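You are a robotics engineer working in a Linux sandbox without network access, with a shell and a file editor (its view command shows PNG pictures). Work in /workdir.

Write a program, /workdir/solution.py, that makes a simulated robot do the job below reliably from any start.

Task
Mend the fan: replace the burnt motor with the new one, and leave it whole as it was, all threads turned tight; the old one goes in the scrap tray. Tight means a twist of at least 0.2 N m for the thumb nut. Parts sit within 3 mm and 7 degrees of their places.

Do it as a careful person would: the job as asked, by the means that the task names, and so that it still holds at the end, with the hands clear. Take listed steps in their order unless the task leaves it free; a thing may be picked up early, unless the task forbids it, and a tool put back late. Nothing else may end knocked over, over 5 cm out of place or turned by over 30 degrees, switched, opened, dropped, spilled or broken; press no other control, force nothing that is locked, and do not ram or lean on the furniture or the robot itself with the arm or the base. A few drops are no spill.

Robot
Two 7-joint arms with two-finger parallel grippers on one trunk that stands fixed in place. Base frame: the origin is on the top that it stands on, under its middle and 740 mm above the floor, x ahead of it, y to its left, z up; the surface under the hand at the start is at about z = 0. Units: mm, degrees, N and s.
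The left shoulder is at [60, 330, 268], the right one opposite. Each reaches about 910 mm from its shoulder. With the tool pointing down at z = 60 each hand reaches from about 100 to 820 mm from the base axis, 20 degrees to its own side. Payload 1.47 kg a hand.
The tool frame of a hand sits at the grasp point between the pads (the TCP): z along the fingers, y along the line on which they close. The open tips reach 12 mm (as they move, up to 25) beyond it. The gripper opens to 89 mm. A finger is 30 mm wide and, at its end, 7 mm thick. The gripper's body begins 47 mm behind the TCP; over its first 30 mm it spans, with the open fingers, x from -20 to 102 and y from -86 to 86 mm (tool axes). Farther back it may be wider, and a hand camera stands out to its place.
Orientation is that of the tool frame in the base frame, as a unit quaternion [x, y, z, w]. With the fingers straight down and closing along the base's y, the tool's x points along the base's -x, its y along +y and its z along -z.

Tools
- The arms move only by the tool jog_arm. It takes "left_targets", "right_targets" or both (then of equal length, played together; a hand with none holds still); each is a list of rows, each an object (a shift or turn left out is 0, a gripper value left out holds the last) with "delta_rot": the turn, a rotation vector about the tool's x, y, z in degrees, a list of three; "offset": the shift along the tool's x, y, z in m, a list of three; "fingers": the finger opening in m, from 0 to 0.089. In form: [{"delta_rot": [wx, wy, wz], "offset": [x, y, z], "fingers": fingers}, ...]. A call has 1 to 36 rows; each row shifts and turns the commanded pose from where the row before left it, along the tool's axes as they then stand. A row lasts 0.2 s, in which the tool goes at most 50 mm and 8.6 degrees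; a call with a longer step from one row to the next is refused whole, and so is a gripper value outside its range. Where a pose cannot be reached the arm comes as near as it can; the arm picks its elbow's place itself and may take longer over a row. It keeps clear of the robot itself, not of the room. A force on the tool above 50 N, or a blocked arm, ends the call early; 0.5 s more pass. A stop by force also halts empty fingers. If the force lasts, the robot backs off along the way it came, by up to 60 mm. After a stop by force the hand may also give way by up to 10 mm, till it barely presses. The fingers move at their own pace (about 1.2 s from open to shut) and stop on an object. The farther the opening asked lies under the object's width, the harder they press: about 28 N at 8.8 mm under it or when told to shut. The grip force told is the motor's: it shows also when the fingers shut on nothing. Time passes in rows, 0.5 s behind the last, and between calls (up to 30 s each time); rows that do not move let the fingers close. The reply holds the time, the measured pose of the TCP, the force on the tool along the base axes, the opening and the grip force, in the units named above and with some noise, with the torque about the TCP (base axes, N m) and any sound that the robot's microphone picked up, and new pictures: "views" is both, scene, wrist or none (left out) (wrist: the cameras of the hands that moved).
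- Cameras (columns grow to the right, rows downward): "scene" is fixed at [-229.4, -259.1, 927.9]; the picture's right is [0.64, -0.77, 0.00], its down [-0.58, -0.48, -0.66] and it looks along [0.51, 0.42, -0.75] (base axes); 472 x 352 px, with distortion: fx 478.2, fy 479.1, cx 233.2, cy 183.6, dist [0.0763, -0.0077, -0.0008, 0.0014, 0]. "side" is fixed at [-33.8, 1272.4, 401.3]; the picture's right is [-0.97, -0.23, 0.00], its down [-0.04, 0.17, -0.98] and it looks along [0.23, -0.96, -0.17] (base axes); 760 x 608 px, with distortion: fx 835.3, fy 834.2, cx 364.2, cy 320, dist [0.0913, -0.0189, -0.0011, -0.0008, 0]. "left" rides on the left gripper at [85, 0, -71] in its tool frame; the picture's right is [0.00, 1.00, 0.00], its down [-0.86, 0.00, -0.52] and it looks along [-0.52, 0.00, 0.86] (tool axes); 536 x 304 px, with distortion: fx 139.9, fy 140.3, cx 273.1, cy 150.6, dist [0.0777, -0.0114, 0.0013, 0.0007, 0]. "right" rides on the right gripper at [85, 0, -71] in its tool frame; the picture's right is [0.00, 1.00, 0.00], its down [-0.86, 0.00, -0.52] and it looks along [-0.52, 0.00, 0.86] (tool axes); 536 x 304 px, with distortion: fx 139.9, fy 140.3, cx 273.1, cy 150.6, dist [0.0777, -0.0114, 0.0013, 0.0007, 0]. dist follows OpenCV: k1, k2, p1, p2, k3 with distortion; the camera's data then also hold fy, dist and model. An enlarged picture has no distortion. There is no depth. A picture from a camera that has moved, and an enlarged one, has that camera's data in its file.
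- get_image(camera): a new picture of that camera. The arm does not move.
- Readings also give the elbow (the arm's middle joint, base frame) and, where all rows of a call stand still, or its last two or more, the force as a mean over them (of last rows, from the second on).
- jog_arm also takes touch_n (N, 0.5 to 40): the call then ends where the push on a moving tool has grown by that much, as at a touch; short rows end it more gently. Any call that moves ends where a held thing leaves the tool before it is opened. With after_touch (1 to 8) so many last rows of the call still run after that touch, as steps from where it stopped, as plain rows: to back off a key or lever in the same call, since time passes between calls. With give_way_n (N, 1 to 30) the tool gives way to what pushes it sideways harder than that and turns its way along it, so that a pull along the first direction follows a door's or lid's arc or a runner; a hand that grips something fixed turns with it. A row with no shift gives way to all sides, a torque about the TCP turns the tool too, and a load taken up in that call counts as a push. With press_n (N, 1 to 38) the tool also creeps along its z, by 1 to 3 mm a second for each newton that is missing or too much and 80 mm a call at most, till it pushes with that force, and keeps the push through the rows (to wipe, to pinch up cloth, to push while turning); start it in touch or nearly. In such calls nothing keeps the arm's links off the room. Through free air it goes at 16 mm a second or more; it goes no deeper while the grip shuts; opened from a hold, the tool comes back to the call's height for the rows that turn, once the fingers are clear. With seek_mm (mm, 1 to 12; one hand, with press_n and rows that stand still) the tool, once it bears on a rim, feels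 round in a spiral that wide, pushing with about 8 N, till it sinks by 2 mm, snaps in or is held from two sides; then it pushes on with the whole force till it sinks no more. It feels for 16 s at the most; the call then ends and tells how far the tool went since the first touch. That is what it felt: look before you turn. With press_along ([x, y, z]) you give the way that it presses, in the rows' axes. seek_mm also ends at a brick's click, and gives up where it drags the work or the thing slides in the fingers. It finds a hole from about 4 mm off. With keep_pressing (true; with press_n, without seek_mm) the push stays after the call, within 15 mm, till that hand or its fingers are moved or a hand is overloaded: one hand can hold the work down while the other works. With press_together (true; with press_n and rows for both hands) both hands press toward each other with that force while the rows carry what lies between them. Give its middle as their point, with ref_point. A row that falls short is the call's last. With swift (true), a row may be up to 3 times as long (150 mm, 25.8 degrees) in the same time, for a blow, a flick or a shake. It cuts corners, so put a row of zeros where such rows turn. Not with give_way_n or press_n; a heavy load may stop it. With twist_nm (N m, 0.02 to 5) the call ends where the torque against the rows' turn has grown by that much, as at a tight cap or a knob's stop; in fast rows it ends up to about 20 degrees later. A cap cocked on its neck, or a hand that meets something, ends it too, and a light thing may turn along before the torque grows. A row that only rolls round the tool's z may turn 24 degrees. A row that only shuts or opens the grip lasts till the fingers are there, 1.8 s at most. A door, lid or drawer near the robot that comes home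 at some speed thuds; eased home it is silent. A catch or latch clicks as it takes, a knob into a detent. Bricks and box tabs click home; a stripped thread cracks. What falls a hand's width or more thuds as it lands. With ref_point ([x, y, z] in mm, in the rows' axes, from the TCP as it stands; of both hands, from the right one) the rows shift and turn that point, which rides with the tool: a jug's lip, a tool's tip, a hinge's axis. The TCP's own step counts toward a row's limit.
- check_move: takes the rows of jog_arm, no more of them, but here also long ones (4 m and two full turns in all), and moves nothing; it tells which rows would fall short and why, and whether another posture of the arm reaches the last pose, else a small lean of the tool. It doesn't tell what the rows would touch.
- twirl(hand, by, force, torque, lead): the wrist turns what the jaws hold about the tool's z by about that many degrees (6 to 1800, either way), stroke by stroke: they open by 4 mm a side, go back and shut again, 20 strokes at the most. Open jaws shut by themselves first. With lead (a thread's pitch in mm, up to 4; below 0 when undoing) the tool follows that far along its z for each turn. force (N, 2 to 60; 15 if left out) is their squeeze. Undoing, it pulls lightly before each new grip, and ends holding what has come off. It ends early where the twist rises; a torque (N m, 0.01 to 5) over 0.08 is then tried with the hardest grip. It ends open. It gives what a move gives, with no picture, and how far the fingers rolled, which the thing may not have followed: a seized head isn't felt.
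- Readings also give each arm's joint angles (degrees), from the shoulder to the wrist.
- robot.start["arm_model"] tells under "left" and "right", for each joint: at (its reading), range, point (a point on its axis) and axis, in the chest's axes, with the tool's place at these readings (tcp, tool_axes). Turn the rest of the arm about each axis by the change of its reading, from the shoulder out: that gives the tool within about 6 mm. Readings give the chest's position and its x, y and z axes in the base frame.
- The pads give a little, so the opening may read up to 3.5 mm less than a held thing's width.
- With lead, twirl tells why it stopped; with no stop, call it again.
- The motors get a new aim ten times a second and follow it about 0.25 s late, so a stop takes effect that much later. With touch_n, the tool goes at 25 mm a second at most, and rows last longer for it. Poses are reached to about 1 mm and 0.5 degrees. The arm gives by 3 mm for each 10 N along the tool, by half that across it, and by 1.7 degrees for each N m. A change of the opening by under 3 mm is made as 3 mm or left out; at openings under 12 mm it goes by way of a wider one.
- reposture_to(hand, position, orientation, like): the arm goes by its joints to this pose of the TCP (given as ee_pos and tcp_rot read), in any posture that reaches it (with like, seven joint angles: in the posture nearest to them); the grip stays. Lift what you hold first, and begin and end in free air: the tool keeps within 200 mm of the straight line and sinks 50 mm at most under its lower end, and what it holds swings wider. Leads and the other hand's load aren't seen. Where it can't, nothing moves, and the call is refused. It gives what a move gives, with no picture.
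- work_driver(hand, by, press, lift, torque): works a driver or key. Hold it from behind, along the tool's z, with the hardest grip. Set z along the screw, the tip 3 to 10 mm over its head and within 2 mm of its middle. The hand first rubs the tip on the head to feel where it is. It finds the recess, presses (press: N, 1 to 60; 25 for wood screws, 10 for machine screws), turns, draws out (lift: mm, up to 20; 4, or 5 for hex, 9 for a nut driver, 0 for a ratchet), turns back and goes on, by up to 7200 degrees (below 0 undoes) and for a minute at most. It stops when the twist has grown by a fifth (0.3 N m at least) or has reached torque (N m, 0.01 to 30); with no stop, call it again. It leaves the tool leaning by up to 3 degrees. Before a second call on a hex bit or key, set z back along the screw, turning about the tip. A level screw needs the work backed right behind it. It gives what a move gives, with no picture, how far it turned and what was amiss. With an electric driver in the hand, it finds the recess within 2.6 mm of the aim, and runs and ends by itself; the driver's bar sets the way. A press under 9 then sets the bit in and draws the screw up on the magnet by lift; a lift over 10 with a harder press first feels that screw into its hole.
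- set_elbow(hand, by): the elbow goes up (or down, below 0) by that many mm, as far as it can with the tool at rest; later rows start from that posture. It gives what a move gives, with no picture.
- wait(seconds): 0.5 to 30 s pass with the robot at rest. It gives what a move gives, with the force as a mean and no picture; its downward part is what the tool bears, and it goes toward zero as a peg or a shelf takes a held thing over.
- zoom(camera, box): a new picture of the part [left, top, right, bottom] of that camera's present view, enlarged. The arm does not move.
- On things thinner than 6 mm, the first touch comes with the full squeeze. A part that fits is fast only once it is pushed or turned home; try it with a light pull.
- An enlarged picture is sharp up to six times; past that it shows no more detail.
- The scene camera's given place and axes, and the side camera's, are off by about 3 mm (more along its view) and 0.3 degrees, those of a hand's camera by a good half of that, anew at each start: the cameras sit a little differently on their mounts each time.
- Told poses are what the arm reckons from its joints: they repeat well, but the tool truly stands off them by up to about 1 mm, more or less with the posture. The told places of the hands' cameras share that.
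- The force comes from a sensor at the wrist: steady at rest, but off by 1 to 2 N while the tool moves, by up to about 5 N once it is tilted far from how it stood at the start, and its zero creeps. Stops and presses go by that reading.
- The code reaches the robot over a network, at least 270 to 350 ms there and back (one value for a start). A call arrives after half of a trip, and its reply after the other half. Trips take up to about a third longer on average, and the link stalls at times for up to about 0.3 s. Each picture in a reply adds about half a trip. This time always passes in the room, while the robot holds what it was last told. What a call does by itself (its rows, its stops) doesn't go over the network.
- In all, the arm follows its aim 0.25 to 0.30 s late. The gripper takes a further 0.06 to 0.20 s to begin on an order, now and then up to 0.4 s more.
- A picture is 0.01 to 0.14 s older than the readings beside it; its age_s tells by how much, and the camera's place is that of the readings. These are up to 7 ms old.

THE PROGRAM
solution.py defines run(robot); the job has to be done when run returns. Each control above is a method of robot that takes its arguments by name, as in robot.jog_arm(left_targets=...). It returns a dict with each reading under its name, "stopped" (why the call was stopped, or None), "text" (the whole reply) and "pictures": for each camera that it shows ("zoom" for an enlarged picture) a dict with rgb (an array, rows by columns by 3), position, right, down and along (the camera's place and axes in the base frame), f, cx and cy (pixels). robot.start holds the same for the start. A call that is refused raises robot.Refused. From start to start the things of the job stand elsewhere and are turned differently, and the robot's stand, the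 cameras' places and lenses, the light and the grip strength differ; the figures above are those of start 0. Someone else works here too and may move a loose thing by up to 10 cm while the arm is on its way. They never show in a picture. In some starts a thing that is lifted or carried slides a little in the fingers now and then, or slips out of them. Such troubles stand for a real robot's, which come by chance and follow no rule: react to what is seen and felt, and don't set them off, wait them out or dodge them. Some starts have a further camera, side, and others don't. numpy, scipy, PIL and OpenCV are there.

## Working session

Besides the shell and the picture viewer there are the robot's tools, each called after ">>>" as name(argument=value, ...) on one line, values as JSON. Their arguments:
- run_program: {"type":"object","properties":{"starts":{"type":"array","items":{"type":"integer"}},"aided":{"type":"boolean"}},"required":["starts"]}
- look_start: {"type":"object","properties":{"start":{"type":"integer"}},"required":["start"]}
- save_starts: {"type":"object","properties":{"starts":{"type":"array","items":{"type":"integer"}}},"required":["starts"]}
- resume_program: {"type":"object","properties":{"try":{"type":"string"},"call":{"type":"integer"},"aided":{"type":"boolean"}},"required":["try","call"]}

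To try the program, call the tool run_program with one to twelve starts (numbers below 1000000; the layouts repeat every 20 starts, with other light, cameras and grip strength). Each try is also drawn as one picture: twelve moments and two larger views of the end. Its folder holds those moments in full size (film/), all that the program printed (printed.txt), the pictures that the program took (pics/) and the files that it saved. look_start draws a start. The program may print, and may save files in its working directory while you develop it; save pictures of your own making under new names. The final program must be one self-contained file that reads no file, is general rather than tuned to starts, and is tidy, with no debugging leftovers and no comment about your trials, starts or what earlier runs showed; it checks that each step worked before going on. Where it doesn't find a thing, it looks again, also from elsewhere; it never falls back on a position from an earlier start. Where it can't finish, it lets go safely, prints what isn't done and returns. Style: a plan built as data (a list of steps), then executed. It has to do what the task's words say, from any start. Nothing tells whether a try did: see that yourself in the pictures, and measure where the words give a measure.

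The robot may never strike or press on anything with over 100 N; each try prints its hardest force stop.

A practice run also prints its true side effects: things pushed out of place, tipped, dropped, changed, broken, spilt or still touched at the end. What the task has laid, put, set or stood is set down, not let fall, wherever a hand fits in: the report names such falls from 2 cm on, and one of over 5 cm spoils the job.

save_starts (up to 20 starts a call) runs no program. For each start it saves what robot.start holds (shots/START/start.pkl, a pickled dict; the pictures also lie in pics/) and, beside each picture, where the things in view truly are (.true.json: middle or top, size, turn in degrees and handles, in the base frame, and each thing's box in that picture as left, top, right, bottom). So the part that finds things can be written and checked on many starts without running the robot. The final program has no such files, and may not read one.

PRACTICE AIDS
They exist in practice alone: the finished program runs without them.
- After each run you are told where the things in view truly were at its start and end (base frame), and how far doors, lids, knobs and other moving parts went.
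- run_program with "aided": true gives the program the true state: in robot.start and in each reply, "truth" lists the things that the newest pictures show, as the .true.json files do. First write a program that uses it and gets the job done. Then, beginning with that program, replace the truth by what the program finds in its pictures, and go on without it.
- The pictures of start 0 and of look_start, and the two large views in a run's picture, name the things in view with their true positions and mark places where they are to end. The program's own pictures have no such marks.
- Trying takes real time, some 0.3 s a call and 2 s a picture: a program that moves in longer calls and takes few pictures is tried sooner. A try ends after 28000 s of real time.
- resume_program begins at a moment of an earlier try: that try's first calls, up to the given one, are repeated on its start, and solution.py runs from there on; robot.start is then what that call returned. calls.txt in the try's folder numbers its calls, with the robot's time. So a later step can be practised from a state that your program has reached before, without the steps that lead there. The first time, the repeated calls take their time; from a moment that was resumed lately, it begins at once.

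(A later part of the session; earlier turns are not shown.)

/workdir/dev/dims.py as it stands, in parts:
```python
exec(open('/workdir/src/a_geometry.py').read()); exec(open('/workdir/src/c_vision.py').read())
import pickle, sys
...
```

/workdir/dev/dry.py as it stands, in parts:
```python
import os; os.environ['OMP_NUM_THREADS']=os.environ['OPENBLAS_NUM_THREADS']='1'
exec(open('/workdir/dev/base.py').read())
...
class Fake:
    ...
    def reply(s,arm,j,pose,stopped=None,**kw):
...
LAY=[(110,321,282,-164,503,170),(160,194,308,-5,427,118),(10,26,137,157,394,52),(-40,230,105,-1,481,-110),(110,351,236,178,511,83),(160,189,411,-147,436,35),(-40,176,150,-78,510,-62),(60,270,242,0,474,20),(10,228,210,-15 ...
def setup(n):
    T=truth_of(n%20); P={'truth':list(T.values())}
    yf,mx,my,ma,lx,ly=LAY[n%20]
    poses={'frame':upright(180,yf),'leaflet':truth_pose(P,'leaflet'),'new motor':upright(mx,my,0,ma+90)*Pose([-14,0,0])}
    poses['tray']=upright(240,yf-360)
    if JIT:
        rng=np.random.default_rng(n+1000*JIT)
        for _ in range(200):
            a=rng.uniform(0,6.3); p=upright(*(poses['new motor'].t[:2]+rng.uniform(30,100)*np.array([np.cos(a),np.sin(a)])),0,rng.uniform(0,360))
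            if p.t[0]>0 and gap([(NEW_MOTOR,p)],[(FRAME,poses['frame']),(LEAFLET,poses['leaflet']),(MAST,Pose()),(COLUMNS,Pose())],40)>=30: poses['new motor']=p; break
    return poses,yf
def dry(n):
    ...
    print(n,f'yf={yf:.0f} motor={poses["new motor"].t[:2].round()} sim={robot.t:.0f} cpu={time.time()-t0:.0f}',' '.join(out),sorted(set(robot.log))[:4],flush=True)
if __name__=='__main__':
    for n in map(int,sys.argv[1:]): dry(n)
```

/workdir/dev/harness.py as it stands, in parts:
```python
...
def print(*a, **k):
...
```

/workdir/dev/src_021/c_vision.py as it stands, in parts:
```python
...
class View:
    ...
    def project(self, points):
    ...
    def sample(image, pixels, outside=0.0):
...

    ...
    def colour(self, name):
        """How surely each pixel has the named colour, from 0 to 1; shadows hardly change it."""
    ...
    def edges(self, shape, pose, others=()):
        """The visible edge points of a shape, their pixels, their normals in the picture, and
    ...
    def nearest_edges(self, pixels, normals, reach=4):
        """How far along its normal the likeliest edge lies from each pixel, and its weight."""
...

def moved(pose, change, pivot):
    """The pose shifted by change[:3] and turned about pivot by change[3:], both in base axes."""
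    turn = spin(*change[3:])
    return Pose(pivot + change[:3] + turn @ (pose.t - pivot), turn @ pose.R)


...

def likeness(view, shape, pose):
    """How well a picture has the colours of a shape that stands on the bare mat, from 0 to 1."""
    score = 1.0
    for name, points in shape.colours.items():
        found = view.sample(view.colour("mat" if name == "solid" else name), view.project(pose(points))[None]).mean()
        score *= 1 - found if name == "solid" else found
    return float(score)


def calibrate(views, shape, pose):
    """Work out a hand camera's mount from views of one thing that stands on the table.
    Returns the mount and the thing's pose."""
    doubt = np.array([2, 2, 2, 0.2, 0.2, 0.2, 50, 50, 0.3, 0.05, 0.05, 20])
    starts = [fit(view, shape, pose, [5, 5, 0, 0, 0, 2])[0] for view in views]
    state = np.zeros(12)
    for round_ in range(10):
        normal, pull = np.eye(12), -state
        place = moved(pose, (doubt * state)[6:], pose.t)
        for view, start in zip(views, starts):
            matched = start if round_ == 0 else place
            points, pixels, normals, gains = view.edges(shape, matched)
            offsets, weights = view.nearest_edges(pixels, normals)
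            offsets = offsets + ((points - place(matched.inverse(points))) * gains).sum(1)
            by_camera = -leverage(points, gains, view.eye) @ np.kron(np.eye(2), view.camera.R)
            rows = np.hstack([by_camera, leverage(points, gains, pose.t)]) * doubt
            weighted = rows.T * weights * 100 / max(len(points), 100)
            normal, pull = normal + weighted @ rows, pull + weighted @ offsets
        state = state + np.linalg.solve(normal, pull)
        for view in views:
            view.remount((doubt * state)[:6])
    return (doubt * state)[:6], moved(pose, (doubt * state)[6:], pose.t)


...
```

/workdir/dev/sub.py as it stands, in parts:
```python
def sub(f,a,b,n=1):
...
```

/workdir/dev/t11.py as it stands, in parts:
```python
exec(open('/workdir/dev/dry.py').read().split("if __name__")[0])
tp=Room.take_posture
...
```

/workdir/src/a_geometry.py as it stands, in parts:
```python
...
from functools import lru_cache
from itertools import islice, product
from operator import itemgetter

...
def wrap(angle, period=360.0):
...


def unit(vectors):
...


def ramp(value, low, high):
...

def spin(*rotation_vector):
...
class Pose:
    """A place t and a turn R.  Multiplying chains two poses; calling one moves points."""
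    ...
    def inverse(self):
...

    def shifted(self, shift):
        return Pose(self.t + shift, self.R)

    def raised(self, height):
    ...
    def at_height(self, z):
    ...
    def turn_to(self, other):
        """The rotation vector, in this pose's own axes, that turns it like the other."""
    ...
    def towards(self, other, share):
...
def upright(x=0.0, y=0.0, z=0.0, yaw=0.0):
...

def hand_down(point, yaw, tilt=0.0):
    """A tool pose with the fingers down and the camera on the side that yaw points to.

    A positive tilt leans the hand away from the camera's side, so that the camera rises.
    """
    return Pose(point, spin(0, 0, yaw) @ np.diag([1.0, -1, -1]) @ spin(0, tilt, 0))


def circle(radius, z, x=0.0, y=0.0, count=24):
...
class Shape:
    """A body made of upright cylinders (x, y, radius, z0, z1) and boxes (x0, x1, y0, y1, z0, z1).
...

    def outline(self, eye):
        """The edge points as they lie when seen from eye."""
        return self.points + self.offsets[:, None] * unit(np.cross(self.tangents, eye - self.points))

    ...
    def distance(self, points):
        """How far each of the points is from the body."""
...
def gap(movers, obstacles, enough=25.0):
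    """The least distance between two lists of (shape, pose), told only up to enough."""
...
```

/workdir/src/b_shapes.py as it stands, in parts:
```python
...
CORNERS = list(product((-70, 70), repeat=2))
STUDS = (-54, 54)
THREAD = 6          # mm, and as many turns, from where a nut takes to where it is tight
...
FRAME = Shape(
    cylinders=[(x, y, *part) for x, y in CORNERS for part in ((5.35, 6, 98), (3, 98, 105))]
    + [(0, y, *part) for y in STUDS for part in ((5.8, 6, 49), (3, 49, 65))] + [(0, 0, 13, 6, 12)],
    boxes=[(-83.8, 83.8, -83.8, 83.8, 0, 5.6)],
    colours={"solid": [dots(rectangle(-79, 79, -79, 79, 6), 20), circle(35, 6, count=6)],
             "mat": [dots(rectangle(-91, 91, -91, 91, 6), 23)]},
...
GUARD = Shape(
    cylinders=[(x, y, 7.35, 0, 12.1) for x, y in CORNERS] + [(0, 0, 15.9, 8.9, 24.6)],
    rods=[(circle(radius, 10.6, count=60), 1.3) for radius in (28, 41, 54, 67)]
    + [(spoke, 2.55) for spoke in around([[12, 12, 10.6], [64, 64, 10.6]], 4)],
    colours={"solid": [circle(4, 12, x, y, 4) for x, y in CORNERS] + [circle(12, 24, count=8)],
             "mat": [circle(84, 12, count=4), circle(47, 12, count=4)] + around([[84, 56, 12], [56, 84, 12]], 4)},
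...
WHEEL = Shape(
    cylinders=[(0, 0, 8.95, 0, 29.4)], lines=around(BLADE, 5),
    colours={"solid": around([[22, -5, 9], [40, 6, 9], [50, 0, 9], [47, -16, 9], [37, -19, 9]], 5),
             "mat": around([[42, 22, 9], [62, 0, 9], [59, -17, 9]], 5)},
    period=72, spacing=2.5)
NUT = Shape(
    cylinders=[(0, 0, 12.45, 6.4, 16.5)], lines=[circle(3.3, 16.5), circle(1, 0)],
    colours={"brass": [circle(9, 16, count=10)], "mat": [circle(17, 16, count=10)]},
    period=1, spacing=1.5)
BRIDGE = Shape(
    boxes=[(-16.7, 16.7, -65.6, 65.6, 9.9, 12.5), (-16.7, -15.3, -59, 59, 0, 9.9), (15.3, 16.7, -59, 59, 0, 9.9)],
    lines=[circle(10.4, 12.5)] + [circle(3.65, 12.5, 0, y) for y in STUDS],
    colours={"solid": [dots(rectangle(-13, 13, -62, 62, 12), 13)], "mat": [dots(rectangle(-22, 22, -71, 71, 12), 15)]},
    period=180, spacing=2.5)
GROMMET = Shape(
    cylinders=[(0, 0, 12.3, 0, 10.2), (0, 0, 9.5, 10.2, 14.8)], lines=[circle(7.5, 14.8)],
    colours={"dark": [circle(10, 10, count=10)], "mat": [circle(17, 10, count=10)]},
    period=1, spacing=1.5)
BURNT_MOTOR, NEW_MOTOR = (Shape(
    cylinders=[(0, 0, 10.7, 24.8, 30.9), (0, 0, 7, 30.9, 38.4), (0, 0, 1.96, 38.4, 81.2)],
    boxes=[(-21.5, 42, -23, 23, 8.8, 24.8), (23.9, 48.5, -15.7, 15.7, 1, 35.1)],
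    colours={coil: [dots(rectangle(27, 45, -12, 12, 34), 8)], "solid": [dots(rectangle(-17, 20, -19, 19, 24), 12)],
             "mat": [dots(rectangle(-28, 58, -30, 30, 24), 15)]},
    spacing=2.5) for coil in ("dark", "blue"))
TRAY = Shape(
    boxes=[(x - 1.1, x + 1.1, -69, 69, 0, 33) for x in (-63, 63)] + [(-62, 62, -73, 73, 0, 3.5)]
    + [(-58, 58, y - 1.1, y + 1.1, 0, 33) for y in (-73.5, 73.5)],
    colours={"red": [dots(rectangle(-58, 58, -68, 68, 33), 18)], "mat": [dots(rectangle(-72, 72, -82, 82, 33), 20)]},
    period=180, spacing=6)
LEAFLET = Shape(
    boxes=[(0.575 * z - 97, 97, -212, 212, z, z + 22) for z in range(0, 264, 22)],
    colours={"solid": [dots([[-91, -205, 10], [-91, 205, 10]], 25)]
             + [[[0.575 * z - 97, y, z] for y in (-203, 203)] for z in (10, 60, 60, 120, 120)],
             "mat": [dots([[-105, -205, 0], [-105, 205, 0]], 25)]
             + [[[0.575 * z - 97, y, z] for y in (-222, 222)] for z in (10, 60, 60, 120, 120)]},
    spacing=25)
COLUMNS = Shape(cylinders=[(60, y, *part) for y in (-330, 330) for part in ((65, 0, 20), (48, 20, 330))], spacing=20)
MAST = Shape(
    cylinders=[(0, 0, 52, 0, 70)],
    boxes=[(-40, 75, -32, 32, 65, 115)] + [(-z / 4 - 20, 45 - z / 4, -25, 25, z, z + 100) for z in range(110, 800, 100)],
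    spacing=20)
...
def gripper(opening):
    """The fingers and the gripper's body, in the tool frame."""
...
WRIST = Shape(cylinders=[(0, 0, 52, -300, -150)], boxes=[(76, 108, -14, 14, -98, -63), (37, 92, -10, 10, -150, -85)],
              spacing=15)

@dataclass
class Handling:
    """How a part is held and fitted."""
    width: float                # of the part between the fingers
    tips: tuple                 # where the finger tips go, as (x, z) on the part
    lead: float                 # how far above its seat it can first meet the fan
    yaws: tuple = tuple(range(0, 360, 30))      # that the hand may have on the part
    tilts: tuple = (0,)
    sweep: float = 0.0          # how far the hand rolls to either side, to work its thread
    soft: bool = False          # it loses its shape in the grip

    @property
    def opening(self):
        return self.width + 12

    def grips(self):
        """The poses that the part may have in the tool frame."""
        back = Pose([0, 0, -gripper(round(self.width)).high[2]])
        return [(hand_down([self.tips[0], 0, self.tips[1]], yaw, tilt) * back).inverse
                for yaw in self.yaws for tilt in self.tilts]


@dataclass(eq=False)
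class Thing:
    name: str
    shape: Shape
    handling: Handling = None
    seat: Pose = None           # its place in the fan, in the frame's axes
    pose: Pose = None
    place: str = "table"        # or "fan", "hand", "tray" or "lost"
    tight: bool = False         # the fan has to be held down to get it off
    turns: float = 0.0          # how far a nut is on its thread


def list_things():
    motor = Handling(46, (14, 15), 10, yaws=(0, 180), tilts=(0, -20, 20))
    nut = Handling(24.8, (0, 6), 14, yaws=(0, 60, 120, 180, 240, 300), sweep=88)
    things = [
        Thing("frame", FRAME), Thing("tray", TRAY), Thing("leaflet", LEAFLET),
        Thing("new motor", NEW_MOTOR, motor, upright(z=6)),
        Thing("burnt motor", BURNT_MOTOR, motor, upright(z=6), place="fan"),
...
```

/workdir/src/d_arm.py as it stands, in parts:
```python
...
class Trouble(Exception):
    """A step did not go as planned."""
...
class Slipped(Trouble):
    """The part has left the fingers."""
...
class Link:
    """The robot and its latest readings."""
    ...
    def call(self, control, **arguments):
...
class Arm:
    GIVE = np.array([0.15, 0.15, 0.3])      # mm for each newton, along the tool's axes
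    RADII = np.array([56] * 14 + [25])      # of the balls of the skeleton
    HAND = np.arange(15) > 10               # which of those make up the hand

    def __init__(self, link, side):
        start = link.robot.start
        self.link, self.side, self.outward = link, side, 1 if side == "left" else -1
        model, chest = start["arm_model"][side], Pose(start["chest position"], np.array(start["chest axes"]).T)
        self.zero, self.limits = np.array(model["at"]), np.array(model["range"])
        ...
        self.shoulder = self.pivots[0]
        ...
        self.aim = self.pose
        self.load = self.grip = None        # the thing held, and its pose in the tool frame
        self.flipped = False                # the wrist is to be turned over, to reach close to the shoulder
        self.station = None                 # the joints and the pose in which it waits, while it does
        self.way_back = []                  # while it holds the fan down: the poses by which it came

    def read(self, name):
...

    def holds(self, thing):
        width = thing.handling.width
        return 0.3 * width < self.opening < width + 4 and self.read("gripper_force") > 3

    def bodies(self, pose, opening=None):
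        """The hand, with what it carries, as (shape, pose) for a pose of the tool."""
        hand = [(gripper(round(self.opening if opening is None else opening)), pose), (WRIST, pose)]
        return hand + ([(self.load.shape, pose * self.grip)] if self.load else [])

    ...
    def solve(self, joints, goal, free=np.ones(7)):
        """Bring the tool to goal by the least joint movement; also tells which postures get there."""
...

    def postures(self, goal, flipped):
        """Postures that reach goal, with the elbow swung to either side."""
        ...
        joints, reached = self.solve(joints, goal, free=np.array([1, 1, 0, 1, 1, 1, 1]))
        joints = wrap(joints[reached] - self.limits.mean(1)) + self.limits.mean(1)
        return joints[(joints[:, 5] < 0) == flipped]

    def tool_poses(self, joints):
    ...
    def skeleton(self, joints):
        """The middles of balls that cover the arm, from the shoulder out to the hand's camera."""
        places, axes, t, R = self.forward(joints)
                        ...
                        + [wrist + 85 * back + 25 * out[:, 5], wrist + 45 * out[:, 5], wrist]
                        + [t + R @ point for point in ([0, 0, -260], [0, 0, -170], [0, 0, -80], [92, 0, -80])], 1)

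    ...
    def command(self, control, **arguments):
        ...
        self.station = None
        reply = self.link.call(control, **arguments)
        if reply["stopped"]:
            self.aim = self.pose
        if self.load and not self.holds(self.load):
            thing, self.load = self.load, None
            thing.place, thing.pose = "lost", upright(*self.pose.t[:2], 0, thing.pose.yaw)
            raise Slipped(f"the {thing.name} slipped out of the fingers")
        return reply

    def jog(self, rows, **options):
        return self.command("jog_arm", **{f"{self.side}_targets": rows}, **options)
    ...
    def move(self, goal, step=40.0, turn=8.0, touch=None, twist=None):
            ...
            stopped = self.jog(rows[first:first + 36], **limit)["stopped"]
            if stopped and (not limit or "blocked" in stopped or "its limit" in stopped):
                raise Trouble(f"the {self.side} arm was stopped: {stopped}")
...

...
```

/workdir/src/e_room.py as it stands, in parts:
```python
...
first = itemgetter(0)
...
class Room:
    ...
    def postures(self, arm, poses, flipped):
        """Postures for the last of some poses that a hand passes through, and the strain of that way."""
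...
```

```bash
cd /workdir; cp -r src dev/src_029; cat dev/sub.py; cat > /tmp/e1.py <<'EOF'
exec(open('/workdir/dev/sub.py').read())
# ---- geometry
sub('a','''from itertools import islice, product
''','''from itertools import chain, islice, product
''')
sub('a','''    def shifted(self, shift):''','''    @property
    def heading(self):
        """The way that the z axis leans to."""
        return np.degrees(np.arctan2(self.R[1, 2], self.R[0, 2]))

    def shifted(self, shift):''')
sub('a','''def hand_down(point, yaw, tilt=0.0):''','''def leaning(point, heading, lean):
    return Pose(point, spin(0, 0, heading) @ spin(0, lean, 0))


def hand_down(point, yaw, tilt=0.0):''')
sub('a','''    def outline(self, eye):''','''    def lowest(self, pose):
        return pose(self.points)[:, 2].min()

    def outline(self, eye):''')
# ---- shapes
sub('b','''    cylinders=[(0, 0, 12.45, 6.4, 16.5)], lines=[circle(3.3, 16.5), circle(1, 0)],''',
'''    cylinders=[(0, 0, 12.45, 6.4, 16.5), (0, 0, 6.5, 0, 6.4)], lines=[circle(3.3, z) for z in (0, 16.5)],''')
sub('b','''((65, 0, 20), (48, 20, 330))''','''((70, 0, 40), (80, 40, 330))''')
s=open('/workdir/src/b_shapes.py').read()
s=s[:s.index('@dataclass\nclass Handling')]+'''@dataclass
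class Handling:
    """A kind of grip on a part."""
    width: float                # of the part between the fingers
    point: tuple                # (x, z) on the part, which the finger tips go to or pass by depth
    yaws: tuple = tuple(range(0, 360, 30))      # that the hand may have on the part
    tilts: tuple = (0,)
    depth: float = 0.0


@dataclass
class Grip:
    pose: Pose                  # of the part, in the tool frame
    width: float
    makeshift: bool             # only good for putting the part down somewhere better
    short: float                # by how much the fingers stay short of their place, to keep off the ground

    @property
    def opening(self):
        return self.width + 12

    @property
    def fingers(self):
        return gripper(round(self.width))

    def tool(self, place):
        """The tool's pose when the part is at this place."""
        return place * self.pose.inverse


@dataclass(eq=False)
class Thing:
    name: str
    shape: Shape
    handlings: tuple = ()       # the first is the proper one
    seat: Pose = None           # its place in the fan, in the frame's axes
    lead: float = 0.0           # how far above its seat it can first meet the fan
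    place: str = "fan"          # or "table", "hand", "tray", "lost", or "astray" when it lies anyhow
    pose: Pose = None
    tumbles: str = None         # the colour to look for, if it is small and may land any way up
    soft: bool = False          # it loses its shape in the grip
    tight: bool = False         # the fan has to be held down to get it off
    sweep: float = 0.0          # how far the hand rolls to either side, to work its thread
    turns: float = 0.0          # how far it is on its thread

    def grips(self):
        """The grips that can be had on the part as it lies now."""
        for rank, handling in enumerate(self.handlings[:1 if self.place == "fan" else None]):
            (x, z), fingers = handling.point, gripper(round(handling.width))
            for yaw, tilt in product(handling.yaws, handling.tilts):
                tool = self.pose * hand_down([x, 0, z], yaw, tilt) * Pose([0, 0, handling.depth - fingers.high[2]])
                if tool.lean > 134:
                    short = max(0, max(0, self.shape.lowest(self.pose)) + 1.8 - fingers.lowest(tool))
                    grip = Grip(tool.raised(short).inverse * self.pose, handling.width,
                                rank > 0 or self.place == "astray", short)
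                    if short < handling.depth + 1 and self.rests(grip):
                        yield grip

    def rests(self, grip):
        """The poses at the origin in which a grip can set the part down, the most upright first."""
        rests = []
        for lean in (0, 100, -100, 180) if self.tumbles else (0,):
            rest = Pose(R=spin(*lean * unit(grip.pose.R[1] * [1, 1, 0])))
            tool = grip.tool(rest)
            if -38 < np.degrees(np.arctan2(tool.R[2, 0], -tool.R[2, 2])) < 72:
                rests.append(rest.raised(max(0, -self.shape.lowest(rest), -grip.fingers.lowest(tool))))
        return rests


def list_things():
    any_way, aslant = tuple(range(-180, 180, 10)), (0, -20, 20, -35, 35)
    motor = (Handling(46, (14, 15), yaws=(0, 180), tilts=(0, -20, 20)), Handling(4, (0, 50), tilts=aslant))
    grommet = (Handling(24.8, (0, 2)), Handling(24.8, (0, 5), tilts=any_way, depth=8))
    bridge = (Handling(34, (0, 5), yaws=(-90, 90)), Handling(34, (0, 5), yaws=(-90, 90), tilts=aslant, depth=3))
    nut = (Handling(24.8, (0, 3), yaws=tuple(range(0, 360, 60))), Handling(24.8, (0, 11.5), tilts=any_way, depth=8))
    things = [
        Thing("frame", FRAME, place="table"), Thing("tray", TRAY, place="table"),
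        Thing("leaflet", LEAFLET, place="table"),
        Thing("new motor", NEW_MOTOR, motor, upright(z=6), 10, place="table"),
        Thing("burnt motor", BURNT_MOTOR, motor, upright(z=6), 10),
        Thing("grommet", GROMMET, grommet, upright(z=38), 50, tumbles="dark", soft=True),
        Thing("bridge", BRIDGE, bridge, upright(z=40), 48),
        *(Thing(name, NUT, nut, upright(0, y, 52), 14, tumbles="brass", sweep=88, turns=THREAD)
          for name, y in zip(("first nut", "second nut"), STUDS)),
        Thing("wheel", WHEEL, (Handling(18, (0, 19.5)),), upright(z=70), 19),
        Thing("guard", GUARD, (Handling(32, (0, 14)),), upright(z=98), 9, tight=True)]
    return {thing.name: thing for thing in things}
'''
open('/workdir/src/b_shapes.py','w').write(s)
# ---- vision
s=open('/workdir/src/c_vision.py').read()
a=s.index('def moved(pose'); b=s.index('def likeness(')
s=s[:a].rstrip('\n')+'''

    def hits(self, shape, pose, others, changes):
        """For each of many small changes of a pose, the strength that the picture has at each visible edge."""
        points, pixels, normals, gains = self.edges(shape, pose, others)
        if not len(points):
            return np.zeros((len(changes), 0))
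        shifts = changes @ leverage(points, gains, pose(shape.middle)).T
        reach = int(min(np.abs(shifts).max(), 90)) + 1
        profiles = maximum_filter1d(self.profiles(pixels, normals, reach), 1 + 2 * int(shifts.std() / 6), axis=1)
        return profiles[np.arange(len(points)), np.clip(np.rint(shifts).astype(int), -reach, reach) + reach]


def moved(pose, change, pivot):
    """The pose shifted by change[:3] and turned about pivot by change[3:], both in base axes."""
    turn = spin(*change[3:])
    return Pose(pivot + change[:3] + turn @ (pose.t - pivot), turn @ pose.R)


def leverage(points, gains, pivot):
    """Pixels of edge movement for each mm of shift and each degree of turn about pivot."""
    return np.hstack([gains, np.radians(np.cross(points - pivot, gains))])


def matches(views, shape, pose, others, reach=4):
    """For each visible edge point in the views: its leverage, and the offset and weight of the picture's edge."""
    found = []
    for view in views:
        points, pixels, normals, gains = view.edges(shape, pose, others)
        found.append((leverage(points, gains, pose(shape.middle)), *view.nearest_edges(pixels, normals, reach)))
    return [np.concatenate(column) for column in zip(*found)]


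def fit(views, shape, guess, play, others=(), axes=np.eye(3)):
    """Lay a shape on the edges in some views.  Play is how far it may shift along and turn about the
    given axes from the guess.  Returns its pose and the share of its visible edges that agree."""
    pose, pivot = guess, guess(shape.middle)
    scale = np.kron(np.eye(2), axes) * play
    trials = np.random.default_rng(0).uniform(-1, 1, (2500, 6))
    trials[0] = state = np.zeros(6)
    for spread in (1, 0.5, 0.2):
        hits = np.hstack([view.hits(shape, pose, others, spread * trials @ scale.T) for view in views])
        if hits.shape[1] < 12:
            return guess, 0.0
        scores = hits.mean(1) * (1 - 0.04 * ((state + spread * trials) ** 2)[:, np.nonzero(play)[0]].mean(1))
        state = state + spread * trials[scores.argmax()]
        pose = moved(guess, scale @ state, pivot)
    for reach in (6, 5, 4, 4, 3, 3):
        rows, offsets, weights = matches(views, shape, pose, others, reach)
        rows = rows @ scale
        weighted = rows.T * weights * 60 / max(len(rows), 60)
        state = state + np.linalg.solve(weighted @ rows + np.eye(6), weighted @ offsets - state)
        pose = moved(guess, scale @ state, pivot)
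    agreed = agreement(views, shape, pose, others)
    return pose, agreed.sum() / max(len(agreed), 20)


def agreement(views, shape, pose, others):
    """For each visible edge point of a shape, how surely the picture has an edge there, from 0 to 1."""
    return ramp(matches(views, shape, pose, others)[2], 0.02, 0.1)


'''+s[b:]
s=s.replace("fit(view, shape, pose, [5, 5, 0, 0, 0, 2])","fit([view], shape, pose, [5, 5, 0, 0, 0, 2])")
s+='''
    def patches(self, name, count=12):
        """The likeliest middles of small things of some colour, at any height, as (score, point)."""
        heights, scores, found = np.arange(6, 110, 6), [], []
        for z in heights:
            points = np.dstack([self.grid, np.full(self.grid.shape[:2], z)])
            layers = [view.sample(view.colour(name), view.project(points)) for view in self.views]
            layers = [np.subtract(*(cv2.GaussianBlur(layer, (0, 0), blur / self.cell) for blur in (5, 16)))
                      for layer in layers]
            scores.append(np.sort(layers, 0)[-2:].mean(0) - z / 2000)
        best, best_height = np.max(scores, 0), heights[np.argmax(scores, 0)]
        for _ in range(count):
            cell = np.unravel_index(best.argmax(), best.shape)
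            found.append((float(best[cell]), np.r_[self.grid[cell], best_height[cell]]))
            best[np.linalg.norm(self.grid - self.grid[cell], axis=2) < 18] = 0
        return found
'''
open('/workdir/src/c_vision.py','w').write(s)
# ---- arm
sub('d','''    RADII = np.array([56] * 14 + [25])      # of the balls of the skeleton
    HAND = np.arange(15) > 10               # which of those make up the hand''','''    RADII = np.array([56] * 14 + [25, 35])  # of the balls of the skeleton
    HAND = np.arange(16) > 10               # which of those make up the hand''')
sub('d','''        self.load = self.grip = None        # the thing held, and its pose in the tool frame
        self.flipped = False                # the wrist is to be turned over, to reach close to the shoulder
''','''        self.load = self.grip = None        # the thing held, and how
''')
sub('d','''    def holds(self, thing):
        width = thing.handling.width
        return 0.3 * width < self.opening < width + 4 and self.read("gripper_force") > 3

    def bodies(self, pose, opening=None):
        """The hand, with what it carries, as (shape, pose) for a pose of the tool."""
        hand = [(gripper(round(self.opening if opening is None else opening)), pose), (WRIST, pose)]
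        return hand + ([(self.load.shape, pose * self.grip)] if self.load else [])''','''    @property
    def holds(self):
        return 0.3 * self.grip.width < self.opening < self.grip.width + 4 and self.read("gripper_force") > 3

    def bodies(self, pose):
        """The hand, with what it carries, as (shape, pose) for a pose of the tool."""
        hand = [(gripper(round(self.opening)), pose), (WRIST, pose)]
        return hand + ([(self.load.shape, pose * self.grip.pose)] if self.load else [])''')
sub('d','''    def postures(self, goal, flipped):''','''    def postures(self, goal):''')
sub('d','''        seeds = [(-10, 150, roll - 180 * side, -45) for roll in rolls for side in (-1, 1)] if flipped else \\
            [(-20, 130, roll, 60) for roll in rolls]
        joints = np.array([[0, lift, swing, bend, roll, pitch, 0.0]
                           for lift, bend, roll, pitch in seeds for swing in range(-75, 76, 15)])''','''        joints = np.array([[0, -20, swing, 130, roll, 60, 0.0] for roll in rolls for swing in range(-75, 76, 15)])''')
sub('d','''        joints = wrap(joints[reached] - self.limits.mean(1)) + self.limits.mean(1)
        return joints[(joints[:, 5] < 0) == flipped]''','''        return wrap(joints[reached] - self.limits.mean(1)) + self.limits.mean(1)''')
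sub('d','''from the shoulder out to the hand's camera."""''','''from the shoulder out to the fingers."""''')
sub('d','''                        + [t + R @ point for point in ([0, 0, -260], [0, 0, -170], [0, 0, -80], [92, 0, -80])], 1)''',
'''                        + [t + R @ [x, 0, z] for x, z in ((0, -260), (0, -170), (0, -80), (92, -80), (0, 0))], 1)''')
sub('d','''        reply = self.link.call(control, **arguments)
        if reply["stopped"]:
            self.aim = self.pose
        if self.load and not self.holds(self.load):
            thing, self.load = self.load, None
            thing.place, thing.pose = "lost", upright(*self.pose.t[:2], 0, thing.pose.yaw)
            raise Slipped(f"the {thing.name} slipped out of the fingers")
        return reply''','''        reply = self.link.call(control, **arguments)
        if reply["stopped"]:
            self.aim = self.pose
        if self.load and not self.holds:
            self.link.call("jog_arm", **{f"{self.side}_targets": [{}] * 4})     # the fingers may yet get a hold
        if self.load and not self.holds:
            thing, self.load = self.load, None
            thing.place, thing.pose = "lost", self.pose * self.grip.pose
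            raise Slipped(f"the {thing.name} slipped out of the fingers")
        return reply''')
sub('d','''            if stopped and (not limit or "blocked" in stopped or "its limit" in stopped):''',
'''            if stopped and (not limit or any(word in stopped for word in ("blocked", "its limit", "left the tool"))):''')
EOF
python /tmp/e1.py; grep -h "twist_nm" runs/029_start0/log.txt | grep -o "stopped in.*" | cut -c1-160 | sort | uniq -c | sort -rn | head -5; python - <<'EOF'
import pickle,numpy as np
s=pickle.load(open('/workdir/shots/0/start.pkl','rb')); print(np.array(s['arm_model']['left']['range']).T)
EOF
```

```text
def sub(f,a,b,n=1):
    f='/workdir/'+(f if '/' in f else __import__('glob').glob('/workdir/src/'+f+'_*.py')[0][9:])
    s=open(f).read(); assert s.count(a)==n,(f,a,s.count(a)); open(f,'w').write(s.replace(a,b))
      1 stopped in row 2 (right hand): the torque grew by the amount asked 
      1 stopped in row 13 (right hand): the torque grew by the amount asked 
      1 stopped in row 12 (right hand): the torque grew by the amount asked 
[[-175. -116. -175.   -3. -175.  -95. -175.]
 [ 175.  118.  175.  181.  175.  178.  175.]]
```

```bash
cd /workdir; cat > src/e_room.py <<'EOF'


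# ------------------------------------------------------------------------------------ planning

HOVER = 205     # the TCP's height at which a hand and its load pass over the fan
HIGH = 380      # and over the leaflet
DETOUR = 25     # the cost of having to put a part down and take it again
first = itemgetter(0)

# Ways for shut fingers to bear on the frame's plate from the side, below the guard: the place (x, y) on the
# plate, the hand's swing away from straight out, and its tilt.
HOLDS = [(36, 68, 0, -38), (40, 73, 15, -38), (38, 68, 0, 47), (40, 66, 15, 55), (36, 72, 30, 55)]


def above(pose):
    return pose.at_height(max(HOVER, pose.t[2]))


def drawn(tool, distance):
    """A tool pose drawn back upwards, as straight up as the gap between the fingers leads."""
    closing = tool.R[:, 1]
    return tool.shifted(distance * unit([0, 0, 1] - closing[2] * closing))


class Room:
    """What stands round the arms, and the choice of postures and ways that keep clear of it."""

    def __init__(self, arms, things):
        self.arms, self.things = arms, things
        self.low, self.high = np.array([-600.0, -500, 0]), np.array([630.0, 500, 2000])     # no wall within these
        self.failures = []          # (arm, tool pose) that have not worked in the present step

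    def other(self, arm):
        return self.arms[arm is self.arms[0]]

    def note(self, thing, pose):
        """Keep a thing's pose; the parts in the fan go with its frame."""
        thing.pose = pose
        for part in self.things.values():
            if part.place == "fan" and self.things["frame"].pose:
                part.pose = self.seat(part)

    def seat(self, part):
        return self.things["frame"].pose * part.seat

    def bodies(self, *but):
        return [(thing.shape, thing.pose) for thing in self.things.values()
                if thing.pose and thing.place not in ("hand", "lost") and thing not in but]

    def station(self, arm):
        """The joints and the pose in which an arm waits while the other one works."""
        return arm.station or self.rest_station(arm)

    def rest_station(self, arm):
        """Out of the other arm's way: as far aside as the wall allows, with the shoulder's bulge to the rear."""
        end = self.high[1] if arm.outward > 0 else -self.low[1]
        aside = np.degrees(np.arcsin(np.clip((end - abs(arm.shoulder[1]) - 150) / 470, 0, 0.6)))
        joints = np.array([100, 0, -100 - aside, 90, 0, 90, 50])
        return joints, arm.tool_poses(joints[None])[0]

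    def obstacles(self, arm, *but):
        hand = self.station(self.other(arm))[1]
        return self.bodies(*but) + [(MAST, Pose()), (COLUMNS, Pose()), (gripper(0), hand), (WRIST, hand)]

    def elbow_room(self, arm, joints, beside):
        """How many mm each posture has to spare towards the walls, the table, the mast, the leaflet,
        the arm's own shoulder and the other arm, whose joints are beside."""
        balls, radii, hand, leaflet = arm.skeleton(joints), arm.RADII, arm.HAND, self.things["leaflet"].pose
        walls = np.minimum(balls - self.low, self.high - balls) - radii[:, None]
        room = np.minimum(MAST.distance(balls) - radii, walls[..., 2])
        if leaflet:
            room = np.minimum(room, LEAFLET.distance(leaflet.inverse(balls)) - radii)
        own = (np.linalg.norm(balls[:, :, None] - balls[:, None, :4], axis=3).min(2) - radii - radii[0])[:, hand]
        apart = np.linalg.norm(balls[:, :, None] - self.other(arm).skeleton(beside[None])[0], axis=3)
        apart = (apart - radii - radii[:, None])[:, ~np.outer(hand, hand)]
        return np.hstack([walls[..., :2].min(2) - 10, room[:, ~hand] - 10, own, apart - 22]).min(1)

    def strain(self, arm, joints):
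        """How awkward each posture is; infinite where it must not be taken."""
        slack = np.minimum(joints - arm.limits[:, 0], arm.limits[:, 1] - joints)
        slack = np.column_stack([slack, joints[:, 3] - 35, joints[:, 5] - 8])
        spare = self.elbow_room(arm, joints, self.station(self.other(arm))[0])
        cost = 5 * (ramp(-slack, -25, -5) ** 2).sum(1) + 4 * ramp(-spare, -40, 0) ** 2 + (joints[:, 2] / 50) ** 2
        return np.where((slack.min(1) < 5) | (spare < 0), np.inf, cost)

    def postures(self, arm, poses):
        """Postures for the last of some poses that a hand passes through, and the strain of that way."""
        joints = arm.postures(poses[0])
        costs = np.zeros(len(joints))
        for pose in poses if len(joints) else ():
            joints, reached = arm.solve(joints, pose)
            costs = np.where(reached, costs + 2 * self.strain(arm, joints) / len(poses), np.inf)
        return joints, costs

    def cost(self, arm, poses, opening, but=None):
        """How ill it suits an arm to work at the first of these poses, coming by way of the others."""
        cost = sum(20.0 for failed, pose in self.failures if failed is arm
                   and np.linalg.norm(pose.t - poses[0].t) + np.linalg.norm(pose.turn_to(poses[0])) < 15)
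        obstacles = self.obstacles(arm, but)
        for pose in poses:
            hand = [(gripper(round(opening)), pose), (WRIST, pose)]
            gaps = np.array([gap(hand, [obstacle]) for obstacle in obstacles])
            if gaps.min() < (1.5 if pose.t[2] < poses[0].t[2] + 30 else 6):
                return np.inf
            cost += 16 * ((1 - gaps / 25) ** 2).sum() / max(len(poses), 2)
        return cost + self.postures(arm, poses)[1].min(initial=np.inf)

    def way(self, part, place, grip):
        """The poses that a hand takes with a part at some place; the last is the one above, where it arrives."""
        tool = grip.tool(place)
        rolls = (part.sweep, -part.sweep) if part.sweep and np.linalg.norm(place.t - self.seat(part).t) < 1 else ()
        return [tool, *(tool * upright(yaw=roll) for roll in rolls),
                *(drawn(tool, distance) for distance in (20, 45) if grip.makeshift), above(drawn(tool, 45))]

    def best_place(self, part, places, arm, grip):
        """The (cost, place) at which an arm best holds a part; the places come in order of liking."""
        best = (np.inf, None)
        for rank, place in enumerate(places):
            if rank / 20 + 4 < best[0]:
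                cost = rank / 20 + self.cost(arm, self.way(part, place, grip), grip.opening, part)
                best = min(best, (cost + np.linalg.norm(place.t - arm.shoulder) / 300, place), key=first)
        return best

    def best_grip(self, part, onward=(), arms=None):
        """The (cost, arm, grip) with which a part is best taken and brought to one of the onward places."""
        options = [(DETOUR * grip.makeshift + grip.short / 2 + part.rests(grip)[0].lean / 3
                    + (180 - grip.tool(part.pose).lean) / 5 + bool(arm.station), arm, grip)
                   for grip in part.grips() for arm in arms or self.arms]
        best = (np.inf, None, None)
        for cost, arm, grip in sorted(options, key=first):
            if cost + 1 < best[0]:
                cost += self.best_place(part, [part.pose], arm, grip)[0]
                if cost < best[0] and onward and not grip.makeshift:
                    cost += min(DETOUR, self.best_place(part, onward, arm, grip)[0])
                best = min(best, (cost, arm, grip), key=first)
        return best

    def best_hold(self, part):
        """The arm that best holds the frame's plate down while the other pulls a part, and the poses
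        of its way there in the frame's axes."""
        frame, holds = self.things["frame"], []
        for (x, y, swing, tilt), mirror, side in product(HOLDS, (-1, 1), range(0, 360, 90)):
            out = upright(yaw=mirror * swing)([0, 1, 0])
            tool = hand_down([mirror * x, y, 6], mirror * swing - 90 * np.sign(tilt), tilt)
            tool = tool * Pose([15 * np.sign(tilt), 0, -24])
            way = [upright(yaw=side) * tool.shifted(out * far).raised(up) for far, up in ((0, 0), (42, 36), (48, 170))]
            holds += [(self.cost(arm, [frame.pose * pose for pose in way], 0, frame) + 4 * (tilt > 0), arm, way)
                      for arm in self.arms]
        best = (np.inf,)
        for cost, arm, way in sorted(holds, key=first):
            if cost + 3 < best[0]:
                joints, costs = self.postures(arm, [frame.pose * pose for pose in way + way[:1]])
                station, arm.station = arm.station, (joints[costs.argmin()], frame.pose * way[0])
                cost += self.best_grip(part, arms=[self.other(arm)])[0]
                arm.station, best = station, min(best, (cost, arm, way), key=first)
        if best[0] == np.inf:
            raise Trouble("no hand can hold the fan down")
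        return best[1:]

    # Travel

    def is_clear(self, arm, start, end):
        """Whether the arm can go evenly by its joints from one posture to another."""
        joints = np.linspace(start, end, int(np.abs((end - start) / [4, 4, 4, 4, 8, 8, 12]).max()) + 3)
        other = self.other(arm)
        poses, spare = arm.tool_poses(joints), self.elbow_room(arm, joints, other.joints)
        heights, leans = np.array([(pose.t[2], pose.lean) for pose in poses]).T
        if (spare.min() < min(0, spare[0], spare[-1]) - 3 or heights.min() < min(heights[[0, -1]]) - 40
                or arm.load and leans.min() < min(135, *leans[[0, -1]] - 10)):
            return False
        obstacles = self.bodies() + [(MAST, Pose()), (COLUMNS, Pose())] + other.bodies(other.pose)
        least = min(gap(arm.bodies(pose), obstacles, 20) for pose in (poses[0], poses[-1])) - 3
        return all(gap(arm.bodies(pose), obstacles) > least for pose in poses)

    def routes(self, arm, end):
        """Clear chains of postures from the present one to end: direct, lifted, or by some detour."""
        start = arm.joints
        ends = np.array([start, end])
        low = arm.tool_poses(ends)
        high = [pose.at_height(max(pose.t[2], HIGH)) for pose in low]
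        up, down = (arm.solve(joints[None], pose)[0][0] for joints, pose in zip(ends, high))
        halfway = []
        for (a, b), joints in ((low, ends.mean(0)[None]), (high, (up + down)[None] / 2)):
            halfway.append(arm.solve(joints, Pose((a.t + b.t) / 2, arm.tool_poses(joints)[0].R))[0][0])
        detours = np.random.default_rng(0).normal(size=(200, 7)) * [40, 25, 20, 20, 25, 10, 0]
        detours = (up + down) / 2 + detours * np.linspace(0.3, 1.5, 200)[:, None]
        up, down = [up] * self.is_clear(arm, start, up), [down] * self.is_clear(arm, down, end)
        for vias in ([], halfway[:1], up, down, up + down, *(up + [via] + down for via in (halfway[1], *detours))):
            stops = [start, *vias, end]
            legs = list(zip(stops, stops[1:]))
            if (all((arm.limits[:, 0] + 5 < via).all() and (via < arm.limits[:, 1] - 5).all() for via in vias)
                    and all(self.is_clear(arm, a, b) for a, b in sorted(legs, key=lambda leg: -np.ptp(leg, 0).max()))):
                yield np.vstack([np.linspace(a, b, int(np.abs(b - a)[:6].max() / 75) + 2)[1:] for a, b in legs])

    def take_posture(self, arm, end, pose):
        """Bring an arm into a posture with this tool pose, and tell whether there was a way."""
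        for attempt in range(4):
            steps = next(islice(self.routes(arm, end), attempt * attempt, None), None)
            if steps is None:
                break
            steps = steps[np.r_[np.abs(np.diff(steps, axis=0)).max(1) > 2, True]]
            with suppress(Refused):
                for goal, joints in zip(arm.tool_poses(steps)[:-1] + [pose], steps):
                    arm.swing(goal, joints)
                return True
        return False

    def go(self, arm, *poses):
        """Bring a hand through free air to the last of these poses, in a posture that suits them all."""
        joints, costs = self.postures(arm, poses)
        costs = costs + np.abs(joints - arm.joints)[:, :6].sum(1) / 200
        choices = np.argsort(costs)[:min(4, np.isfinite(costs).sum())]
        if not any(self.take_posture(arm, joints[choice], poses[-1]) for choice in choices):
            raise Trouble(f"the {arm.side} arm has no clear way")

    def travel(self, arm, *poses):
        """The same, after putting the other arm out of the way."""
        self.rest(self.other(arm))
        self.go(arm, *poses)

    def rest(self, arm):
        if not arm.station:
            if not self.take_posture(arm, *self.rest_station(arm)):
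                raise Trouble(f"the {arm.side} arm has no clear way to its rest")
            arm.station = arm.joints, arm.pose
EOF
cat > /tmp/h1.py <<'EOF'
import os; os.environ['OMP_NUM_THREADS']=os.environ['OPENBLAS_NUM_THREADS']='1'
import pickle, sys, glob, time, json
for f in sorted(glob.glob('/workdir/src/[a-e]_*.py')): exec(compile(open(f).read(), f, 'exec'))
np.set_printoptions(precision=1, suppress=True, linewidth=200)
src=open('/workdir/dev/dry.py').read(); exec(src[src.index('LAY='):src.index('def setup')])
def room_of(n,dx=0,dy=0,yaw=0):
    class R:
        class Refused(Exception): pass
        start=pickle.load(open(f'/workdir/shots/{n}/start.pkl','rb'))
    link=Link(R()); arms=[Arm(link,s) for s in ('left','right')]; T=list_things(); room=Room(arms,T)
    yf,mx,my,ma,lx,ly=LAY[n]
    T['leaflet'].pose=upright(lx,ly,0,0); T['tray'].pose=upright(240,yf-360); T['new motor'].pose=upright(mx,my,0,ma+90)*Pose([-14,0,0])
    room.note(T['frame'],upright(180+dx,yf+dy,0,yaw)); room.low[1]=min(-500,yf-646); room.high[:2]=638,max(500,yf+648)
    return room
if __name__=='__main__':
  for n in range(20):
    room=room_of(n); t0=time.time(); out=[]
    for k in range(3):
        try: a,w=room.best_hold(room.things['guard'])
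        except Trouble as e: out.append('FAIL'); break
        out.append(f'{a.side[0]}({w[0].t[0]:.0f},{w[0].t[1]:.0f},{np.degrees(np.arctan2(w[0].R[1,0],w[0].R[0,0])):.0f},{180-w[0].lean:.0f})')
        room.failures.append((a,room.things['frame'].pose*w[0]))
    print(n,LAY[n][0],out,round(time.time()-t0),flush=True)
EOF
python /tmp/h1.py; grep -A2 "hold_down\|== take_off \['guard" runs/029_start0/log.txt | head -3; python - <<'EOF'
import json,glob
for n in (0,1,3,14): 
    for f in glob.glob(f'/workdir/shots/{n}/pics/*scene.true.json'):
        d=json.load(open(f)); print([(t['centre'],t['yaw'],t['size']) for t in (d if isinstance(d,list) else d['things']) if t['name']=='leaflet'])
EOF
```

```text
0 110 ['l(-76,39,-165,38)', 'l(-71,36,180,38)', 'r(-30,-82,120,55)'] 5
1 160 ['l(-71,-36,180,38)', 'l(-75,-38,0,47)', 'l(-77,-37,-15,55)'] 7
2 10 ['r(-30,-82,120,55)', 'l(-30,82,-120,55)', 'r(-30,-82,120,55)'] 6
3 -40 ['r(-30,-82,120,55)', 'r(-30,-82,120,55)', 'r(-30,-82,120,55)'] 3
4 110 ['r(76,-39,15,38)', 'r(76,39,-15,38)', 'r(71,-36,-0,38)'] 6
5 160 ['l(-71,-36,180,38)', 'l(-75,-38,0,47)', 'l(-77,-37,-15,55)'] 9
6 -40 ['l(76,39,-15,38)', 'l(76,-39,15,38)', 'l(71,36,-0,38)'] 3
7 60 ['r(36,-71,-90,38)', 'l(-71,36,180,38)', 'r(-30,-82,120,55)'] 6
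8 10 ['r(-30,-82,120,55)', 'r(-30,-82,120,55)', 'r(-30,-82,120,55)'] 7
9 60 ['r(36,-71,-90,38)', 'l(-71,36,180,38)', 'r(71,-36,-0,38)'] 6
10 60 ['r(36,-71,-90,38)', 'l(-71,36,180,38)', 'r(-30,-82,120,55)'] 6
11 60 ['r(36,-71,-90,38)', 'l(-71,36,180,38)', 'r(-30,-82,120,55)'] 6
12 60 ['r(36,-71,-90,38)', 'l(-71,36,180,38)', 'r(-30,-82,120,55)'] 6
13 60 ['r(36,-71,-90,38)', 'l(-71,36,180,38)', 'r(-30,-82,120,55)'] 5
14 -140 ['r(-76,-39,165,38)', 'r(-76,39,-165,38)', 'r(-71,36,180,38)'] 6
15 60 ['r(36,-71,-90,38)', 'l(-71,36,180,38)', 'r(-30,-82,120,55)'] 4
16 110 ['r(76,-39,15,38)', 'r(76,39,-15,38)', 'r(71,-36,-0,38)'] 4
17 10 ['r(-30,-82,120,55)', 'r(-30,-82,120,55)', 'r(-30,-82,120,55)'] 5
18 10 ['r(-30,-82,120,55)', 'l(-30,82,-120,55)', 'r(-30,-82,120,55)'] 7
19 -40 ['l(36,71,90,38)', 'l(-30,82,-120,55)', 'r(-30,-82,120,55)'] 4
== take_off ['guard'] call 29 real 55 cpu 3
  [30] t=60 r repo  p=[174.1 -12.8 202.3] y120 l54.9 F=[-1.3 -1.2 -2.9] T=-0.25 w=88.9 g=0.1 j=[  33  -33    7  163   70   64 -123]  
  [31] t=63 r jog_2 [0.0] p=[174.  -12.7 202.3] y120 l54.9 F=[-1.3 -1.2 -2.8] T=-0.25 w=0.0 g=22.7 j=[  33  -32    7  163   70   64 -123]  
[([503.0, 170.0, 133.0], -97.0, [420.0, 193.0, 265.0])]
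[([427.0, 118.0, 133.0], -102.0, [420.0, 193.0, 265.0])]
[([481.0, -110.0, 133.0], -89.0, [420.0, 193.0, 265.0])]
[([435.0, -94.0, 133.0], -102.0, [420.0, 193.0, 265.0])]
```

```bash
cd /workdir; cat > /tmp/h2.py <<'EOF'
exec(open('/tmp/h1.py').read().split("if __name__")[0])
def truth_leaf(n):
    for f in glob.glob(f'/workdir/shots/{n}/pics/*.true.json'):
        d=json.load(open(f))
        for t in (d if isinstance(d,list) else d['things']):
            if t['name']=='leaflet': return upright(*t['centre'][:2],0,t['yaw']+90)
POSTS=Shape(cylinders=[(x, y, *part) for x, y in CORNERS for part in ((5.35, 6, 98), (3, 98, 105))]+ [(0, y, *part) for y in STUDS for part in ((5.8, 6, 49), (3, 49, 65))],spacing=4)
T=list_things(); FAN=[(POSTS,Pose())]+[(t.shape,t.seat) for t in T.values() if t.place=='fan']
def way_of(h,mirror,side):
    x,y,swing,tilt=h
    out = upright(yaw=mirror * swing)([0, 1, 0])
    tool = hand_down([mirror * x, y, 6], mirror * swing - 90 * np.sign(tilt), tilt)* Pose([15 * np.sign(tilt), 0, -24])
    return [upright(yaw=side) * tool.shifted(out * far).raised(up) for far, up in ((0, 0), (42, 36), (48, 170))]
def clear(h,sides=(0,90,180,270)):
    g=25
    for m,s in product((-1,1),sides):
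        w=way_of(h,m,s); 
        for p in (w[0],w[0].raised(10),w[0].raised(10).towards(w[1],.5),w[1],w[1].towards(w[2],.3),w[1].towards(w[2],.6)):
            g=min(g,gap([(gripper(0),p),(WRIST,p)],FAN))
            if g<2: return g
    return g
if sys.argv[1]=='geo':
    for h in HOLDS: print(h,round(clear(h),1))
    ok=[]
    for h in product((0,20,28,36,42),(64,68,72),(-30,-15,0,15,30,42),(-38,-32,40,47,55,63)):
        g=clear(h)
        if g>=3: ok.append((h,round(g,1)))
    print(len(ok),ok); pickle.dump(ok,open('/tmp/holds.pkl','wb'))
else:
    ok=pickle.load(open('/tmp/holds.pkl','rb')); res={}
    for n in map(int,sys.argv[2:]):
        room=room_of(n); room.things['leaflet'].pose=truth_leaf(n); frame=room.things['frame']; part=room.things['guard']; L=[]
        for (h,g),m,s,arm in product(ok,(-1,1),range(0,360,90),room.arms):
            w=way_of(h,m,s); c=room.cost(arm,[frame.pose*p for p in w],0,frame)
            if c<np.inf: L.append((c,h,m,s,arm,w))
        L.sort(key=first); out=[]
        for c,h,m,s,arm,w in L[:60]:
            joints,costs=room.postures(arm,[frame.pose*p for p in w+w[:1]]); arm.station=(joints[costs.argmin()],frame.pose*w[0])
            c2=room.best_grip(part,arms=[room.other(arm)])[0]; arm.station=None
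            out.append((round(c+c2,1),round(c,1),h,m,s,arm.side[0]))
        out.sort(); res[n]=out
        print(n,LAY[n][0],len(L)); [print('    ',o) for o in out[:5]]; print('   cur',[o for o in out if o[2] in HOLDS][:2],flush=True)
        pickle.dump(out,open(f'/tmp/hold_{n}.pkl','wb'))
EOF
time python /tmp/h2.py geo
```

```text
(36, 68, 0, -38) 4.3
(40, 73, 15, -38) 5.3
(38, 68, 0, 47) 7.4
(40, 66, 15, 55) 9.6
(36, 72, 30, 55) 6.9
63 [((28, 72, -30, 63), np.float64(3.1)), ((36, 64, -15, 63), np.float64(5.3)), ((36, 64, 0, 47), np.float64(3.2)), ((36, 64, 0, 55), np.float64(6.3)), ((36, 64, 0, 63), np.float64(6.3)), ((36, 64, 15, 47), np.float64(3.6)), ((36, 64, 15, 55), np.float64(5.2)), ((36, 64, 15, 63), np.float64(5.2)), ((36, 68, -15, 55), np.float64(4.3)), ((36, 68, -15, 63), np.float64(5.9)), ((36, 68, 0, -38), np.float64(4.3)), ((36, 68, 0, 47), np.float64(6.3)), ((36, 68, 0, 55), np.float64(6.3)), ((36, 68, 0, 63), np.float64(6.4)), ((36, 68, 15, 47), np.float64(6.3)), ((36, 68, 15, 55), np.float64(6.3)), ((36, 68, 15, 63), np.float64(6.3)), ((36, 68, 30, 55), np.float64(4.9)), ((36, 68, 30, 63), np.float64(4.9)), ((36, 72, -30, 63), np.float64(5.1)), ((36, 72, -15, 55), np.float64(5.5)), ((36, 72, -15, 63), np.float64(6.7)), ((36, 72, 0, -38), np.float64(6.3)), ((36, 72, 0, 47), np.float64(6.3)), ((36, 72, 0, 55), np.float64(6.4)), ((36, 72, 0, 63), np.float64(6.9)), ((36, 72, 15, -38), np.float64(4.3)), ((36, 72, 15, 47), np.float64(7.3)), ((36, 72, 15, 55), np.float64(7.3)), ((36, 72, 15, 63), np.float64(7.4)), ((36, 72, 30, 55), np.float64(6.9)), ((36, 72, 30, 63), np.float64(6.9)), ((36, 72, 42, 63), np.float64(5.4)), ((42, 64, -15, 63), np.float64(4.8)), ((42, 64, 0, 55), np.float64(7.7)), ((42, 64, 0, 63), np.float64(9.7)), ((42, 64, 15, 47), np.float64(3.6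)), ((42, 64, 15, 55), np.float64(8.5)), ((42, 64, 15, 63), np.float64(10.3)), ((42, 64, 30, 63), np.float64(5.1)), ((42, 68, -15, 55), np.float64(4.3)), ((42, 68, -15, 63), np.float64(8.2)), ((42, 68, 0, 47), np.float64(6.2)), ((42, 68, 0, 55), np.float64(9.7)), ((42, 68, 0, 63), np.float64(9.7)), ((42, 68, 15, 47), np.float64(7.0)), ((42, 68, 15, 55), np.float64(9.2)), ((42, 68, 15, 63), np.float64(9.2)), ((42, 68, 30, 55), np.float64(3.0)), ((42, 68, 30, 63), np.float64(8.1)), ((42, 72, -30, 63), np.float64(5.4)), ((42, 72, -15, 55), np.float64(8.0)), ((42, 72, -15, 63), np.float64(9.2)), ((42, 72, 0, -38), np.float64(3.5)), ((42, 72, 0, 47), np.float64(9.6)), ((42, 72, 0, 55), np.float64(9.7)), ((42, 72, 0, 63), np.float64(9.7)), ((42, 72, 15, -38), np.float64(4.7)), ((42, 72, 15, 47), np.float64(8.2)), ((42, 72, 15, 55), np.float64(8.2)), ((42, 72, 15, 63), np.float64(8.4)), ((42, 72, 30, 55), np.float64(6.0)), ((42, 72, 30, 63), np.float64(8.3))]
real	0m4.864s
user	0m4.815s
sys	0m0.044s
```

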